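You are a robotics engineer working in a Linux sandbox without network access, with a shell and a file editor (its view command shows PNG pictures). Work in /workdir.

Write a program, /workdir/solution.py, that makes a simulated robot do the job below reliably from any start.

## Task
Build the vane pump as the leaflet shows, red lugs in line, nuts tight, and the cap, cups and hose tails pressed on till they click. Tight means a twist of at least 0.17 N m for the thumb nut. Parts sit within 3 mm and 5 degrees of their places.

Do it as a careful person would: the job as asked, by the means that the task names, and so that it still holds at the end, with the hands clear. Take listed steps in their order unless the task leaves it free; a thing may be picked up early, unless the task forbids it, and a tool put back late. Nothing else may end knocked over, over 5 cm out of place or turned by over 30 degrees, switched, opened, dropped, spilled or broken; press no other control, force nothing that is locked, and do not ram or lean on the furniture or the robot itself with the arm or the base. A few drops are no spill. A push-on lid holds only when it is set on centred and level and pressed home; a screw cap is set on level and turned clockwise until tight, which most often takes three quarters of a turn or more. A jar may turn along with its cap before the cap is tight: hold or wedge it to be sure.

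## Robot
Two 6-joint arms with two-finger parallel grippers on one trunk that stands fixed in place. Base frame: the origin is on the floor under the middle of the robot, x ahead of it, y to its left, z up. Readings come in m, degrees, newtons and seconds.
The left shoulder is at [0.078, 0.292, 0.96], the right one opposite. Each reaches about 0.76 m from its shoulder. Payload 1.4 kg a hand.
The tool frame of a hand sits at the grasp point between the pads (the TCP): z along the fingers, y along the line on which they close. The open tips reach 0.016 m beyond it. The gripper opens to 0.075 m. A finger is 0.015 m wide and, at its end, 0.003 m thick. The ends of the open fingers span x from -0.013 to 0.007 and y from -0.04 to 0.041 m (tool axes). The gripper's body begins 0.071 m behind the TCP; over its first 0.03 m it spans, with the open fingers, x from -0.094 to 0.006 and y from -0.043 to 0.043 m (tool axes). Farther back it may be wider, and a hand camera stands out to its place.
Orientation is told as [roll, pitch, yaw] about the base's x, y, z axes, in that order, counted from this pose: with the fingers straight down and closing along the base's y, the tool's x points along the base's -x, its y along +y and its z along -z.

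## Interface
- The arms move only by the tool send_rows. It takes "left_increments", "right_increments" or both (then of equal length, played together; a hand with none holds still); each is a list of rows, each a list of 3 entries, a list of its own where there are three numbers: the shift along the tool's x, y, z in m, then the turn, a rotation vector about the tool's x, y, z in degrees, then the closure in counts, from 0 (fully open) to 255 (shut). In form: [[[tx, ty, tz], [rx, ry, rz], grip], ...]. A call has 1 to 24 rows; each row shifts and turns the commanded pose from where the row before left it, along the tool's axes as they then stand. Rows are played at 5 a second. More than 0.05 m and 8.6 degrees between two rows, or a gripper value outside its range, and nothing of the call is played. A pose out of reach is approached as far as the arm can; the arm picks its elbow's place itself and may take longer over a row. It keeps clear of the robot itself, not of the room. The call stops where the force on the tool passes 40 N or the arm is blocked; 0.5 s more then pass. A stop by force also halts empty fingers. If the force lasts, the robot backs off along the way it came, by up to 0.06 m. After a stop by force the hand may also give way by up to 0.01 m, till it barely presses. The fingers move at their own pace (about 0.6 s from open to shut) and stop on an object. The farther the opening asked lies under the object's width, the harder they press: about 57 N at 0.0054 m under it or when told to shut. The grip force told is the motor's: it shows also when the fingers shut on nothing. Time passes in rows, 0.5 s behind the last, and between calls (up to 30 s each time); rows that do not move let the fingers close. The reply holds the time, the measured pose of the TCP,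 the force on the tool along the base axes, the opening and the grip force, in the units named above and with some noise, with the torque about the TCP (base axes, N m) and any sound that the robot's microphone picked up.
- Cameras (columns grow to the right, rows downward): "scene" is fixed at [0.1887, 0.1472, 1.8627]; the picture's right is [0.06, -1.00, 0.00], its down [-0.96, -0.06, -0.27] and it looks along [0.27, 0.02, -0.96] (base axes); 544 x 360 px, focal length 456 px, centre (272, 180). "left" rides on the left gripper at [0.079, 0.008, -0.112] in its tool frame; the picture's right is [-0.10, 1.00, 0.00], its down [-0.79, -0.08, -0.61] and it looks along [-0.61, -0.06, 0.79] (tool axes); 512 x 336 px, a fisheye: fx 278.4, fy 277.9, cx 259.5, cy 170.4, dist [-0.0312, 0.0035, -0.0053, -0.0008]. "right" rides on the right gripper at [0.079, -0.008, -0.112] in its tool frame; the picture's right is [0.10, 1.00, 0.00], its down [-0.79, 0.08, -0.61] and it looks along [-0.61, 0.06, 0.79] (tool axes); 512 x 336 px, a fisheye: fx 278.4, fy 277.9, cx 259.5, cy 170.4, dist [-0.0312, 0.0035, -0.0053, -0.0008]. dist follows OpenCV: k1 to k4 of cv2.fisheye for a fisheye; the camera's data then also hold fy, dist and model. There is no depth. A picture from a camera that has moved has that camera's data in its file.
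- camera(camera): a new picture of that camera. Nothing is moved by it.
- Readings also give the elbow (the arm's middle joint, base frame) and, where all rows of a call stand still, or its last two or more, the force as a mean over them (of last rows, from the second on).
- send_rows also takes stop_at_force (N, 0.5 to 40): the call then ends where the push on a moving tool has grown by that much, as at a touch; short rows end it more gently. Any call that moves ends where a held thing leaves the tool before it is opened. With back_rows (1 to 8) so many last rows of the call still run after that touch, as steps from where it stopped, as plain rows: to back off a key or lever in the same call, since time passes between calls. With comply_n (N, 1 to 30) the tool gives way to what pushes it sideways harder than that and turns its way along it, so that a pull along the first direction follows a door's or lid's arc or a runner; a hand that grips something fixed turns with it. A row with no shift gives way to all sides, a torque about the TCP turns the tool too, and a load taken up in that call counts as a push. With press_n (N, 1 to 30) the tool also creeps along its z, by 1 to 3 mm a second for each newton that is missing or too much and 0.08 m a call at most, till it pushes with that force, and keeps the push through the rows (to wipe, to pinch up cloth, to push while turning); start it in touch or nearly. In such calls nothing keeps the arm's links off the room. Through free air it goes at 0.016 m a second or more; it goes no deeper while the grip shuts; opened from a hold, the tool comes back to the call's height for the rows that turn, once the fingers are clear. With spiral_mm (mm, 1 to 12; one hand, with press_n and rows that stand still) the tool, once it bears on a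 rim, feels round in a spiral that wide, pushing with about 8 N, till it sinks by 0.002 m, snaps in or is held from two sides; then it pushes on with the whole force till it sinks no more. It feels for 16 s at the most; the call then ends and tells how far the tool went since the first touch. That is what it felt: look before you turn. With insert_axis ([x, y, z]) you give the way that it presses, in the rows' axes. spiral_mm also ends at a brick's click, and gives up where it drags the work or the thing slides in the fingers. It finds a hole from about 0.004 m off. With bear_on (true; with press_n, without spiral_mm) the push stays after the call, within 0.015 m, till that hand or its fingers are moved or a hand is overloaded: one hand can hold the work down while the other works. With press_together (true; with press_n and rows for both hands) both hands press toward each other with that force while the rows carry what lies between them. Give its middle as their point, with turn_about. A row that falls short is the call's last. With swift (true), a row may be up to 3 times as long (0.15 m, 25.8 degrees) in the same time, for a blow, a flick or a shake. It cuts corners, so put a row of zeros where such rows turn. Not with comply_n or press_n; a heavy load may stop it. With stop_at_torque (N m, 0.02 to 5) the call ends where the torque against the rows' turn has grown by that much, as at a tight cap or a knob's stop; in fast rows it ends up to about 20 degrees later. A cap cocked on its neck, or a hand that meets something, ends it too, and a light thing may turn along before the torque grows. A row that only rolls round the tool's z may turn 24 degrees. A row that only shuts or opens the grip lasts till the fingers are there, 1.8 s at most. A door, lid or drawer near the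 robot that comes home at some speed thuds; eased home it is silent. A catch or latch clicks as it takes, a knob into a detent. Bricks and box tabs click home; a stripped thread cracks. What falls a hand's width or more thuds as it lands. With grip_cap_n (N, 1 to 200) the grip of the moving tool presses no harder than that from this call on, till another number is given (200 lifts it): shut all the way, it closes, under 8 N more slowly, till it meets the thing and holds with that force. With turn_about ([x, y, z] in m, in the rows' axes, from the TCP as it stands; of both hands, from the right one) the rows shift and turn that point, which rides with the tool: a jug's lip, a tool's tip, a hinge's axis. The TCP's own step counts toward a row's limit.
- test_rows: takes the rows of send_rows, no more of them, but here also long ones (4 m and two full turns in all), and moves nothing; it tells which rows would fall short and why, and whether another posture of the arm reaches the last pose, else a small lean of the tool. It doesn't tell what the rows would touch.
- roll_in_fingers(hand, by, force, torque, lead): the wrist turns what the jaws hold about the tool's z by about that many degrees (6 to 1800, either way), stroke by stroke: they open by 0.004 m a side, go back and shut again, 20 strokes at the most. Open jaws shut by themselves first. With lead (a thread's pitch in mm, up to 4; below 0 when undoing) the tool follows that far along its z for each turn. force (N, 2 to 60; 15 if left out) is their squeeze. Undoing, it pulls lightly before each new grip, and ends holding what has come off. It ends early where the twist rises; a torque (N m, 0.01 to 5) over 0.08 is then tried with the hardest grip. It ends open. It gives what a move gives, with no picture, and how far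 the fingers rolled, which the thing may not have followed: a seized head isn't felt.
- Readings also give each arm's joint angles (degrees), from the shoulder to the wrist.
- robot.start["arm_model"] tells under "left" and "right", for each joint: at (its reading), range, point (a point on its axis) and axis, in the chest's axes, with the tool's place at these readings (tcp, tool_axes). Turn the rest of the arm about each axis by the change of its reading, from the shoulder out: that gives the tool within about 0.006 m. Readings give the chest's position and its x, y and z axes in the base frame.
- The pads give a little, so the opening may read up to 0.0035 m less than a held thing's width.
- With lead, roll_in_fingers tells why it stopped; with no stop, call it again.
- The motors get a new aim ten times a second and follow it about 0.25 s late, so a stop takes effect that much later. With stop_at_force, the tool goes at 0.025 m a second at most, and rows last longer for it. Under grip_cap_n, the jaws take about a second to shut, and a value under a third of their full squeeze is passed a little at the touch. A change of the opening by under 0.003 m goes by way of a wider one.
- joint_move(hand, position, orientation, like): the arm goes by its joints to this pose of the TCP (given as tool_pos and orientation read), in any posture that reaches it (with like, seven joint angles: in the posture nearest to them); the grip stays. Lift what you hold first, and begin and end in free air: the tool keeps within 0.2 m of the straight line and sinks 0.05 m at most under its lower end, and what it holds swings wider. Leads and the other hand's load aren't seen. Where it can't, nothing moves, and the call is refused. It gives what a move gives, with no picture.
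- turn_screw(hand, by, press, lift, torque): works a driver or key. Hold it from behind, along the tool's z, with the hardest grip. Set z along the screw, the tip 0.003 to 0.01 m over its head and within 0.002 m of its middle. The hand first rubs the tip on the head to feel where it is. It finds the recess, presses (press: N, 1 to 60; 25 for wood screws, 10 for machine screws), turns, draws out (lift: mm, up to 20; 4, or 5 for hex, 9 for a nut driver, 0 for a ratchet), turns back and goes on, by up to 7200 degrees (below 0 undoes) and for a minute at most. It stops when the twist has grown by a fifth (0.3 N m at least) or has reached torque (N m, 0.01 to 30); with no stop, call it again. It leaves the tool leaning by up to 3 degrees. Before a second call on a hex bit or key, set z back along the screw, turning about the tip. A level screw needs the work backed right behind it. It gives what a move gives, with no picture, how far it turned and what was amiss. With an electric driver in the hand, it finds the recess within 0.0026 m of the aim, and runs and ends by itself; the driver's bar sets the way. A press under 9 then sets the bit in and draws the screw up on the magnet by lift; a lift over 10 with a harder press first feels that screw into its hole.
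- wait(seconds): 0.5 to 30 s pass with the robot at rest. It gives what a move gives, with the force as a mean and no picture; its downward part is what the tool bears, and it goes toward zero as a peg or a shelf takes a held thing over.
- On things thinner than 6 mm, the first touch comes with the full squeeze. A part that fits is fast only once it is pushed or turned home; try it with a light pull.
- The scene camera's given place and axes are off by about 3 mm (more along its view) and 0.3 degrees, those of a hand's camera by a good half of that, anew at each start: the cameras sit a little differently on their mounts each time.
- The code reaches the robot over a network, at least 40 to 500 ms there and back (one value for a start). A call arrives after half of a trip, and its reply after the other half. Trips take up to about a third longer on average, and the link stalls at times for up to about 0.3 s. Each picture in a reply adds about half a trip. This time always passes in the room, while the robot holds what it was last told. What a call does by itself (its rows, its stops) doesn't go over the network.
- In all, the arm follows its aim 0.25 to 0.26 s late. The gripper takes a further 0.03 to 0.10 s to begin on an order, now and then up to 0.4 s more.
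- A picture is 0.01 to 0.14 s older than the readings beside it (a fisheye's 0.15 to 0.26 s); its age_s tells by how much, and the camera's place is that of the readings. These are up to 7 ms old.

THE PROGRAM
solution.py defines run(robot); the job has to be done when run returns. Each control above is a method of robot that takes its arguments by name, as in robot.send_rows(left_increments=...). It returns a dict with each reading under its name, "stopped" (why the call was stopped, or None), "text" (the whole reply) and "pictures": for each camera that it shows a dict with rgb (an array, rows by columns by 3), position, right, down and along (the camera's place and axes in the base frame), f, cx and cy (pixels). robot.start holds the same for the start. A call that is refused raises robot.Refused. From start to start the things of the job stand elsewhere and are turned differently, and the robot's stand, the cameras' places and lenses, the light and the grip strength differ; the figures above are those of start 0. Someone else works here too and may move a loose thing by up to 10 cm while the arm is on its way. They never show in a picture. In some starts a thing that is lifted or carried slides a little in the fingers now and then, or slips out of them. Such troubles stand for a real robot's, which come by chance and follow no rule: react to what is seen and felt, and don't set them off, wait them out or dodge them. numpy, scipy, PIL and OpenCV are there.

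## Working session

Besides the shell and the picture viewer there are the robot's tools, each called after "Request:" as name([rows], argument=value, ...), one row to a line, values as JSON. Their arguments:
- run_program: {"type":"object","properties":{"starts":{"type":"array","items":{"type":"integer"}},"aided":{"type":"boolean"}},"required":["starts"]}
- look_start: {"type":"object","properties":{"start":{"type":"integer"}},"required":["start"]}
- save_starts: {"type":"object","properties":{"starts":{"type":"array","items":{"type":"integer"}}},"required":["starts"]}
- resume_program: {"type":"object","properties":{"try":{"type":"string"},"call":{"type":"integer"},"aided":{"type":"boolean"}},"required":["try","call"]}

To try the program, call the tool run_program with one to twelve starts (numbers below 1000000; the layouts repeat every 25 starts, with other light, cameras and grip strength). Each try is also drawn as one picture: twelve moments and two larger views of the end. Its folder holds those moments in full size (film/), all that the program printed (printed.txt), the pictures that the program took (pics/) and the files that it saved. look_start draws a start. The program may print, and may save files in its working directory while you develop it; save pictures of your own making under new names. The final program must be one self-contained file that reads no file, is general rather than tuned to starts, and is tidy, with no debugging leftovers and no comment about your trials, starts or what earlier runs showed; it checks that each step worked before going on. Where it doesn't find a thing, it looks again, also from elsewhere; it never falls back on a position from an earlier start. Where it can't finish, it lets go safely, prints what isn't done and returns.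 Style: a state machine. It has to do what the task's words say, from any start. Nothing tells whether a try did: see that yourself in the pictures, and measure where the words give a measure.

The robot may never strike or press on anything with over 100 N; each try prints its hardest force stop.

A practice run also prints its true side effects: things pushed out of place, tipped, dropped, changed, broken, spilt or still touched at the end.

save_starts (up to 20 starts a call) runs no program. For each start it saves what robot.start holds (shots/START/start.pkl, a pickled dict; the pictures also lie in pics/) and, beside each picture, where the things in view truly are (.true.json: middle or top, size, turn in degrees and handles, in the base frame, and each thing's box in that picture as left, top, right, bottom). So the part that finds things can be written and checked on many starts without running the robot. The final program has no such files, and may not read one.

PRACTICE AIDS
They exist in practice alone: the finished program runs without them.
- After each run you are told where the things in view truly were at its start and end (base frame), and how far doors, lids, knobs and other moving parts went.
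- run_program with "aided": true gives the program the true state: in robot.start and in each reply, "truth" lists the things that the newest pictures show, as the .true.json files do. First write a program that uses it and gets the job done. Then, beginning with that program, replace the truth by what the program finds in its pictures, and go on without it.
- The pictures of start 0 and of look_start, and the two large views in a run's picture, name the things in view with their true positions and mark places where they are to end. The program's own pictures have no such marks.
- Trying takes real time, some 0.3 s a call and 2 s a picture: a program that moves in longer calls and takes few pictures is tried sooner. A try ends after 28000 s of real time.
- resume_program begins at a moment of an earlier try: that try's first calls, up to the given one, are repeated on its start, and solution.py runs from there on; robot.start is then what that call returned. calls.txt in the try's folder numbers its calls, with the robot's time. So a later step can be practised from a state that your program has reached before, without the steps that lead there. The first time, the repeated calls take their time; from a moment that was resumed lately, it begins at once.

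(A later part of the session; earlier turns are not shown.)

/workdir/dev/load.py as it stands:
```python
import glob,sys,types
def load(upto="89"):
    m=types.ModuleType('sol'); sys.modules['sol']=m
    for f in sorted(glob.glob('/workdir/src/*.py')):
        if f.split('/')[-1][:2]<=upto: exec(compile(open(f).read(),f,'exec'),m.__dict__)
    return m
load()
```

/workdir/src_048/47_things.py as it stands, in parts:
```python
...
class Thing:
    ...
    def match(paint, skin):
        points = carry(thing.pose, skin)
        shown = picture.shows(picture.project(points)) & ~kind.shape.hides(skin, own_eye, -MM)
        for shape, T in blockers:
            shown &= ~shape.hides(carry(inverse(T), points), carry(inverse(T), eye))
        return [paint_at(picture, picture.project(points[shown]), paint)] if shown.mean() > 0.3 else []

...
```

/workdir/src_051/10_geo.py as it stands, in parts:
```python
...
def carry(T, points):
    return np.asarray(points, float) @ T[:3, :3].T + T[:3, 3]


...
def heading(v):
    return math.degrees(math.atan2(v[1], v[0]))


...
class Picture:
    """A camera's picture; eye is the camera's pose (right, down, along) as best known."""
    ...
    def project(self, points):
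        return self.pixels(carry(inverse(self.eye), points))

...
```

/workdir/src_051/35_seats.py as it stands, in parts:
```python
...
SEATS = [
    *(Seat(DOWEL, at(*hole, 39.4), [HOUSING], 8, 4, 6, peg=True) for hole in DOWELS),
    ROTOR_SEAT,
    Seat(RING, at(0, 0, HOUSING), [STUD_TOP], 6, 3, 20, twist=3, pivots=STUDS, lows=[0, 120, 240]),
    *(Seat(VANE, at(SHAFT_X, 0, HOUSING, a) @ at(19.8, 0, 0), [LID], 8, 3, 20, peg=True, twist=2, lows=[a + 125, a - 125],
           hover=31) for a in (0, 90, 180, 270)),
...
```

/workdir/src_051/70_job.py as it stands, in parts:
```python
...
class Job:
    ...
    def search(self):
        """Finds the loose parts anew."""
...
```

View /workdir/v/a.png

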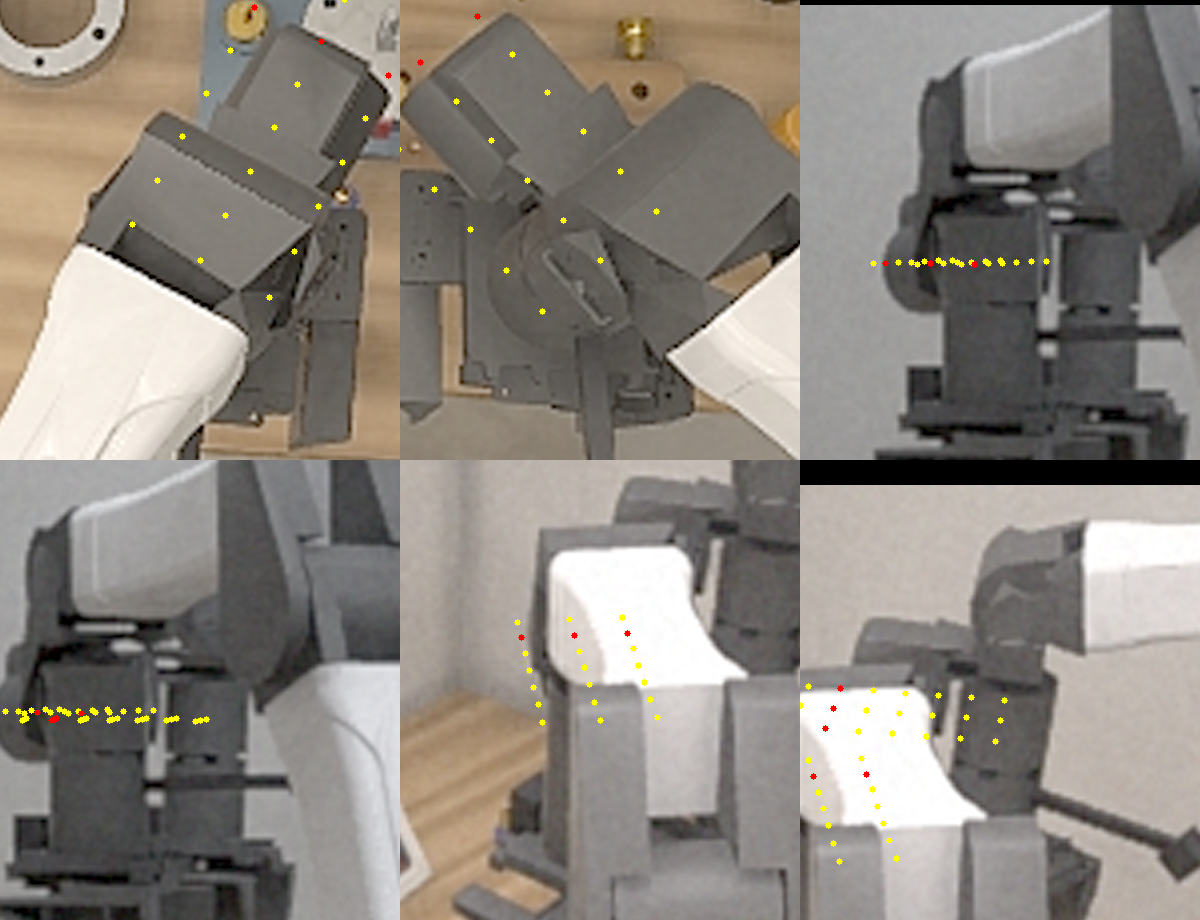

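```bash
cd /workdir/dev && cat shots.py; cat > hv.py <<'E'
"""python hv.py 051 7 : last check shot with so many fitted, cropped about the seat"""
import load; from sol import *
import pickle, glob, sys
run, ks = sys.argv[1], eval(sys.argv[2]); half=float(sys.argv[3]); size=int(sys.argv[4]); cols=int(sys.argv[5])
ims=[]
for d in sorted(glob.glob(f'/workdir/runs/{run}_*')):
    S=[pickle.load(open(f,'rb')) for f in sorted(glob.glob(d+'/s*.pkl'))]
    for k in ks:
        L=[s for s in S if s['fitted']==k and s['tag']=='check']
        if not L: continue
        s=L[-1]; p=Picture.__new__(Picture); p.__dict__.update(s['pic']); rgb=cv2.imdecode(p.png,1)
        c=carry(s['pump'],[0,0,0.08]) if k<9 else carry(s['poses'][0],SEATS[k].kind.middle)
        u=p.project(c[None])[0]; r=int(half*278/math.dist(c,p.eye[:3,3])/1000)
        im=cv2.getRectSubPix(rgb,(2*r,2*r),(float(u[0]),float(u[1]))); im=cv2.resize(im,(size,size),interpolation=cv2.INTER_CUBIC); im=np.uint8(255*(im/255.)**0.6)
        cv2.putText(im,d.split('start')[-1]+' #%d'%k,(4,16),0,0.5,(255,255,0),1); ims.append(im)
ims+=[ims[0]*0]*(-len(ims)%cols)
cv2.imwrite('/workdir/v/a.png',np.vstack([np.hstack(ims[i:i+cols]) for i in range(0,len(ims),cols)])[...,::-1])
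E
python hv.py 051 '[7]' 50 320 4
```

```text
import load; from sol import *
import pickle,glob,sys,re
np.set_printoptions(linewidth=220,suppress=True,precision=1)
def shot(f):
    d=pickle.load(open(f,'rb')); p=Picture.__new__(Picture); D=d['pic']; p.rgb=cv2.imdecode(D.pop('png'),1); fr=D.pop('free'); p.__dict__.update(D)
    p.free=np.unpackbits(fr)[:p.size[0]*p.size[1]].reshape(p.size)>0; d['p']=p; d['seat']=SEATS[min(d['fitted'],19)]; d['f']=f
    return d
def shots(pattern,tag=None):
    for f in sorted(glob.glob('/workdir/runs/'+pattern+'/s*.pkl')):
        d=shot(f)
        if tag is None or d['tag']==tag: yield d
def true_pump(d):
    P=d['pump']; return pose([round(P[0,3]/.05)*.05+.0003,round((P[1,3]+.005)/.05)*.05-.005,TABLE+.0007])
def pump_shape(n):
    sh=base_shape()
    for s in SEATS[:n]: sh.add(s.kind.shape,s.place)
    return sh
```

View /workdir/v/a.png

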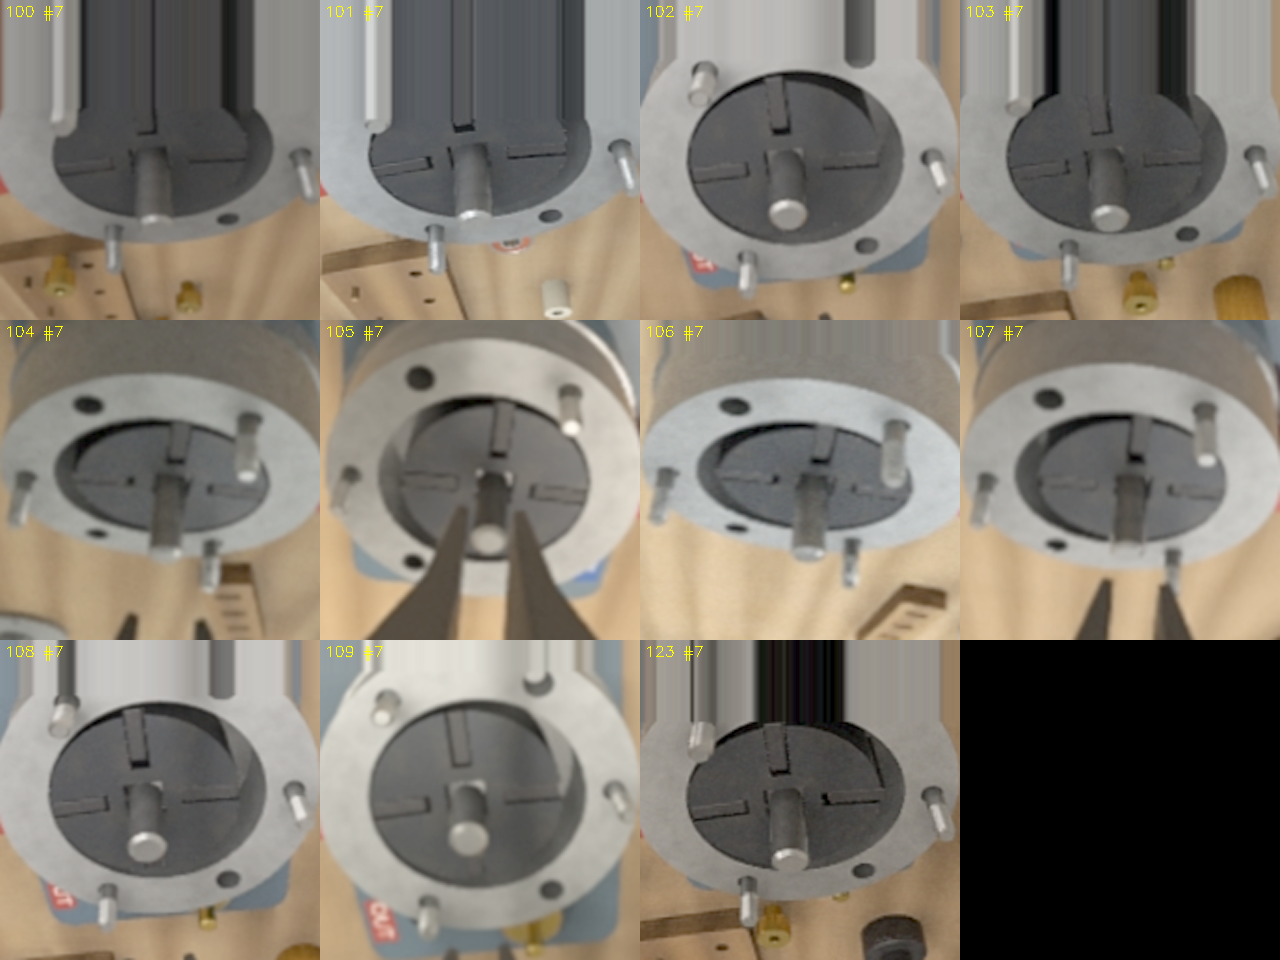

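```bash
cd /workdir && cat src/35_seats.py && python3 - <<'E'
import re,glob,numpy as np,collections
R=collections.defaultdict(list)
for f in glob.glob('/workdir/runs/048_*/log.txt'):
    k=None; last=None
    for l in open(f):
        m=re.match(r'## (\d+) ',l)
        if m: k=int(m[1])
        m=re.search(r'TRUTH \[([^\]]*)\] foot (\S+) tilt (\S+)',l)
        if m: last=[float(x) for x in m[1].split()]+[float(m[3])]
        if l.startswith('   check') and l.rstrip().endswith('OK') and last: R[k].append(last); last=None
np.set_printoptions(precision=1,suppress=True,linewidth=200)
for k in sorted(R):
    a=np.array(R[k]); a=a[np.abs(a[:,:2]).max(1)<12]
    if len(a): print(k,len(a),'x',a[:,0],'y',a[:,1],'tilt',a[:,3].max()) if 4<=k<=7 else print(k,len(a),'mean',a.mean(0),'sd',a.std(0),'maxtilt',a[:,3].max())
E
```

```text
# ---------------------------------------------------------------- the steps of the leaflet

class Seat:
    """A part's place on the pump and the way into it.

    On its way down the part has to find an opening at each of the heights in mouths; a peg goes into a hole, any
    other part over a post. It lands short mm beside the opening, tilted about a pivot with one of the headings in lows
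    as its lowest side, is drawn on with drag times its downward push, and may be wiggled about the upright by twist
    degrees. Where the fingers cannot follow, it glides the last drop mm. Then it lies loose, or a thread or a click
    holds it. Before all that it hovers so many mm over the first opening."""

    def __init__(self, kind, place, mouths, tilt, short, drop, peg=False, hold=None, twist=0, pivots=None, lows=None,
                 drag=0.7, hover=18):
        self.kind, self.place, self.tilt, self.short, self.drop, self.drag = kind, place, tilt, short, drop, drag
        self.mouths = [mouth - place[2, 3] / MM for mouth in mouths]
        self.hover = self.mouths[0] + hover
        self.peg, self.hold, self.twist, self.pivots, self.lows = peg, hold, twist, pivots or [place[:2, 3] / MM], lows


LID = HOUSING + 30
ROTOR_SEAT = Seat(ROTOR, at(SHAFT_X, 0, HOUSING), [SHAFT_TOP], 6, 4, 12, twist=5)
SEATS = [
    *(Seat(DOWEL, at(*hole, 39.4), [HOUSING], 8, 4, 6, peg=True) for hole in DOWELS),
    ROTOR_SEAT,
    Seat(RING, at(0, 0, HOUSING), [STUD_TOP], 6, 3, 20, twist=3, pivots=STUDS, lows=[0, 120, 240]),
    *(Seat(VANE, at(SHAFT_X, 0, HOUSING, a) @ at(19.8, 0, 0), [LID], 8, 3, 20, peg=True, twist=2, lows=[a + 125, a - 125],
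           hover=31) for a in (0, 90, 180, 270)),
    Seat(PLATE, at(0, 0, LID), [SHAFT_TOP], 5, 3, 5, twist=3, pivots=[(SHAFT_X, 0)]),
    *(Seat(NUT, at(*stud, LID + 8), [STUD_TOP], 8, 2.5, 5, hold="thread") for stud in STUDS),
    Seat(BEARING, at(SHAFT_X, 0, LID + 15), [SHAFT_TOP], 6, 4, 6),
    Seat(CAP, at(SHAFT_X, 0, LID + 8), [LID + 19.7], 6, 4, 0, hold="click"),
    *(Seat(FILTER, at(POST_X, y, POST_SEAT + 1.7), [POST_TOP], 8, 3.5, 8, drag=1.0) for y in (WING, -WING)),
    *(Seat(CUP, at(POST_X, y, 23.4), [POST_SEAT + 27.2, POST_SEAT], 4, 2, 0, hold="click") for y in (WING, -WING)),
    Seat(BLUE_TAIL, at(PORT_X, WING, 5.4), [DECK], 8, 4.5, 2, peg=True, hold="click"),
    Seat(RED_TAIL, at(PORT_X, -WING, 5.4), [DECK], 8, 4.5, 2, peg=True, hold="click"),
]
0 12 mean [0.4 0.5 0.6 0. ] sd [0.9 1.4 0.  0. ] maxtilt 0.0
1 12 mean [0.4 0.4 0.6 0. ] sd [0.8 1.3 0.  0. ] maxtilt 0.0
2 12 mean [0.5 0.8 0.8 0. ] sd [0.9 1.6 0.  0. ] maxtilt 0.0
3 11 mean [-2.2  0.9  0.8  0. ] sd [1.  1.3 0.  0. ] maxtilt 0.0
4 10 x [-0.7 -0.3 -0.6  2.5  0.8 -0.5  1.3  0.9  0.   0.6] y [ 1.5 -0.6  2.   2.8  0.5  1.5  3.6  0.1  3.5  1.7] tilt 0.0
5 11 x [-0.9 -0.5  0.1  1.3  0.7 -0.6  0.9  0.3 -0.2 -1.2  1.5] y [3.7 0.5 5.1 3.1 3.7 2.8 2.7 1.9 0.4 2.7 2. ] tilt 0.0
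6 11 x [-1.1 -1.7 -2.   1.1  0.4 -0.9 -0.1  1.1 -0.5 -2.4  1.2] y [ 0.4  0.3  1.9  2.9  0.6  1.7  3.4 -0.2  0.3  3.5  1.9] tilt 0.0
7 11 x [-0.8 -0.5  0.2 -0.8  0.6 -0.7  1.2 -0.8 -0.4 -1.1  0.3] y [-1.7 -4.9  1.7  1.9  0.3  1.4  2.3 -2.5 -1.   3.3  1.6] tilt 0.0
8 10 mean [-2.7  1.   0.9  0. ] sd [0.7 1.3 0.  0. ] maxtilt 0.0
9 10 mean [0.5 0.5 1.  0. ] sd [0.7 1.3 0.  0. ] maxtilt 0.0
10 10 mean [0.7 0.5 1.  0. ] sd [0.7 1.2 0.  0. ] maxtilt 0.0
11 9 mean [0.8 0.4 1.  0. ] sd [0.6 1.3 0.  0. ] maxtilt 0.0
12 9 mean [0.5 0.4 0.6 0. ] sd [0.7 1.3 0.  0. ] maxtilt 0.0
13 9 mean [0.3 0.8 1.3 0. ] sd [0.8 1.5 0.  0. ] maxtilt 0.0
14 9 mean [0.4 0.8 1.  0. ] sd [1.  1.5 0.  0. ] maxtilt 0.0
15 8 mean [0.3 0.6 1.  0. ] sd [0.7 1.3 0.  0. ] maxtilt 0.0
16 6 mean [0.6 1.  1.1 0. ] sd [0.7 1.2 0.  0. ] maxtilt 0.0
17 5 mean [0.6 1.1 1.1 0. ] sd [0.6 1.3 0.  0. ] maxtilt 0.0
18 8 mean [0.6 0.6 1.1 0. ] sd [0.8 1.2 0.  0. ] maxtilt 0.0
19 8 mean [0.6 0.6 1.1 0. ] sd [0.7 1.2 0.  0. ] maxtilt 0.0
```

```bash
cd /workdir/dev && cat > vn.py <<'E'
from shots import *
import collections
for d in sorted(glob.glob('/workdir/runs/%s_*'%sys.argv[1])):
    rot=None; V={}
    for f in sorted(glob.glob(d+'/s*.pkl')):
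        s=pickle.load(open(f,'rb'))
        if not 4<=s['fitted']<=8: continue
        for t in s['truth']:
            if t['name']=='slotted rotor': rot=t
        for t in s['truth']:
            if t['name']=='carbon vane' and rot and t['tilt']<8:
                r=(np.array(t['centre'])-rot['centre'])*1e3
                if math.hypot(*r[:2])<32 and abs(r[2])<3: V[round(heading(r)/90)%4]=(math.hypot(*r[:2]),t['tilt'])
    print(d[-11:],'rotor yaw',rot and rot['yaw'],[('%d: %.1f/%d'%(k,*V[k])) for k in sorted(V)])
E
python vn.py 048; python vn.py 045; python -c "
import json,glob
f=sorted(glob.glob('/workdir/shots/0/pics/*.true.json'))[0]; d=json.load(open(f)); print(f, type(d)); print(str(d)[:1500])"; ls /workdir/start0/pics; cat /workdir/start0/pics/000_scene.json | head -c 900
```

```text
048_start50 rotor yaw -1.0 ['0: 19.0/0', '1: 22.0/0', '2: 22.0/0', '3: 19.0/0']
048_start51 rotor yaw 0.0 ['0: 20.0/0', '1: 20.0/0', '2: 21.0/0', '3: 20.0/0']
048_start53 rotor yaw -90.0 ['0: 20.0/0', '1: 21.0/0', '2: 21.0/0', '3: 24.0/0']
048_start54 rotor yaw None []
048_start56 rotor yaw -90.0 ['0: 19.0/0', '1: 19.0/0', '2: 21.0/0', '3: 21.0/0']
048_start57 rotor yaw 90.0 ['0: 20.0/0', '1: 20.0/0', '2: 21.0/0', '3: 21.0/0']
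048_start58 rotor yaw -90.0 ['0: 19.0/0', '1: 20.0/0', '2: 20.0/0', '3: 20.0/0']
048_start62 rotor yaw 0.0 ['0: 19.0/0', '1: 23.0/0', '2: 21.0/0', '3: 22.0/0']
048_start64 rotor yaw 89.0 ['0: 20.0/0', '1: 24.0/0', '2: 21.0/0', '3: 19.0/0']
048_start66 rotor yaw 179.0 ['0: 20.0/0', '1: 23.0/0', '2: 20.0/0', '3: 21.0/0']
048_start72 rotor yaw 180.0 ['0: 20.0/0', '1: 19.0/0', '2: 22.0/0', '3: 20.0/0']
048_start73 rotor yaw 0.0 ['0: 19.0/0', '1: 23.0/0', '2: 22.0/0', '3: 20.0/0']
045_start25 rotor yaw -1.0 ['0: 20.0/0', '1: 23.0/0', '2: 21.0/0', '3: 19.0/0']
045_start26 rotor yaw 4.0 ['0: 19.0/0', '1: 21.0/0', '2: 20.0/0']
045_start29 rotor yaw 179.0 ['0: 21.0/0', '1: 21.0/0', '2: 21.0/0']
045_start31 rotor yaw -90.0 ['0: 19.0/0', '1: 19.0/0', '2: 21.0/0', '3: 24.0/0']
045_start32 rotor yaw None []
045_start33 rotor yaw -89.0 ['0: 20.0/0']
045_start37 rotor yaw -1.0 ['0: 20.0/0', '1: 21.0/0', '2: 21.0/0', '3: 19.0/0']
045_start39 rotor yaw 89.0 ['0: 20.0/0', '1: 22.0/0', '2: 21.0/0', '3: 24.0/0']
045_start41 rotor yaw 179.0 ['0: 19.0/0', '1: 22.0/0', '2: 22.0/0', '3: 21.0/0']
045_start45 rotor yaw None []
045_start47 rotor yaw 179.0 ['0: 19.0/0', '1: 20.0/0', '2: 22.0/0', '3: 21.0/0']
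045_start48 rotor yaw 0.0 ['0: 20.0/0', '1: 21.0/0', '2: 21.0/0', '3: 20.0/0']
/workdir/shots/0/pics/000_left.true.json <class 'dict'>
{'time_s': 0.0, 'things': [{'name': 'slotted rotor', 'centre': [0.38, 0.406, 0.755], 'size': [0.057, 0.057, 0.03], 'yaw': 87.0, 'tilt': 0, 'foot_top_z': [0.74, 0.77], 'box': [387, 76, 430, 122]}, {'name': 'cylinder ring', 'centre': [0.573, 0.311, 0.755], 'size': [0.1, 0.106, 0.03], 'yaw': 90.0, 'tilt': 0, 'foot_top_z': [0.74, 0.77], 'box': [320, 174, 340, 220]}, {'name': 'end plate', 'centre': [0.614, 0.49, 0.75], 'size': [0.1, 0.106, 0.02], 'yaw': 84.0, 'tilt': 0, 'foot_top_z': [0.74, 0.76], 'box': [404, 175, 440, 210]}, {'name': 'carbon vane', 'centre': [0.509, 0.499, 0.763], 'size': [0.017, 0.005, 0.029], 'yaw': -24.0, 'tilt': 0, 'foot_top_z': [0.748, 0.777], 'box': [435, 156, 446, 170]}, {'name': 'carbon vane', 'centre': [0.496, 0.47, 0.763], 'size': [0.017, 0.005, 0.029], 'yaw': -24.0, 'tilt': 0, 'foot_top_z': [0.748, 0.777], 'box': [425, 152, 435, 166]}, {'name': 'carbon vane', 'centre': [0.483, 0.441, 0.763], 'size': [0.017, 0.005, 0.029], 'yaw': -24.0, 'tilt': 0, 'foot_top_z': [0.748, 0.777], 'box': [413, 147, 425, 162]}, {'name': 'carbon vane', 'centre': [0.47, 0.411, 0.763], 'size': [0.017, 0.005, 0.029], 'yaw': -24.0, 'tilt': 0, 'foot_top_z': [0.748, 0.777], 'box': [400, 143, 412, 158]}, {'name': 'dowel pin', 'centre': [0.328, -0.127, 0.754], 'size': [0.008, 0.008, 0.028], 'yaw': 2.0, 'tilt': 0, 'foot_top_z': [0.74, 0.768], 'box': [73, 109, 84, 121]}, {'name': 'ball bearing', 'centre': [0.696, -0.121, 0.744], 'size': [0.03, 0.03, 0.009], 'yaw': -163.0, 'tilt': 0, '
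000_left.json
000_left.png
000_right.json
000_right.png
000_scene.json
000_scene.png
{"position": [0.1887, 0.1472, 1.8627], "right": [0.062, -0.9981, 0.0], "down": [-0.9615, -0.0597, -0.2681], "along": [0.2676, 0.0166, -0.9634], "f": 456.2, "cx": 272.0, "cy": 180.0, "age_s": 0.101}
```

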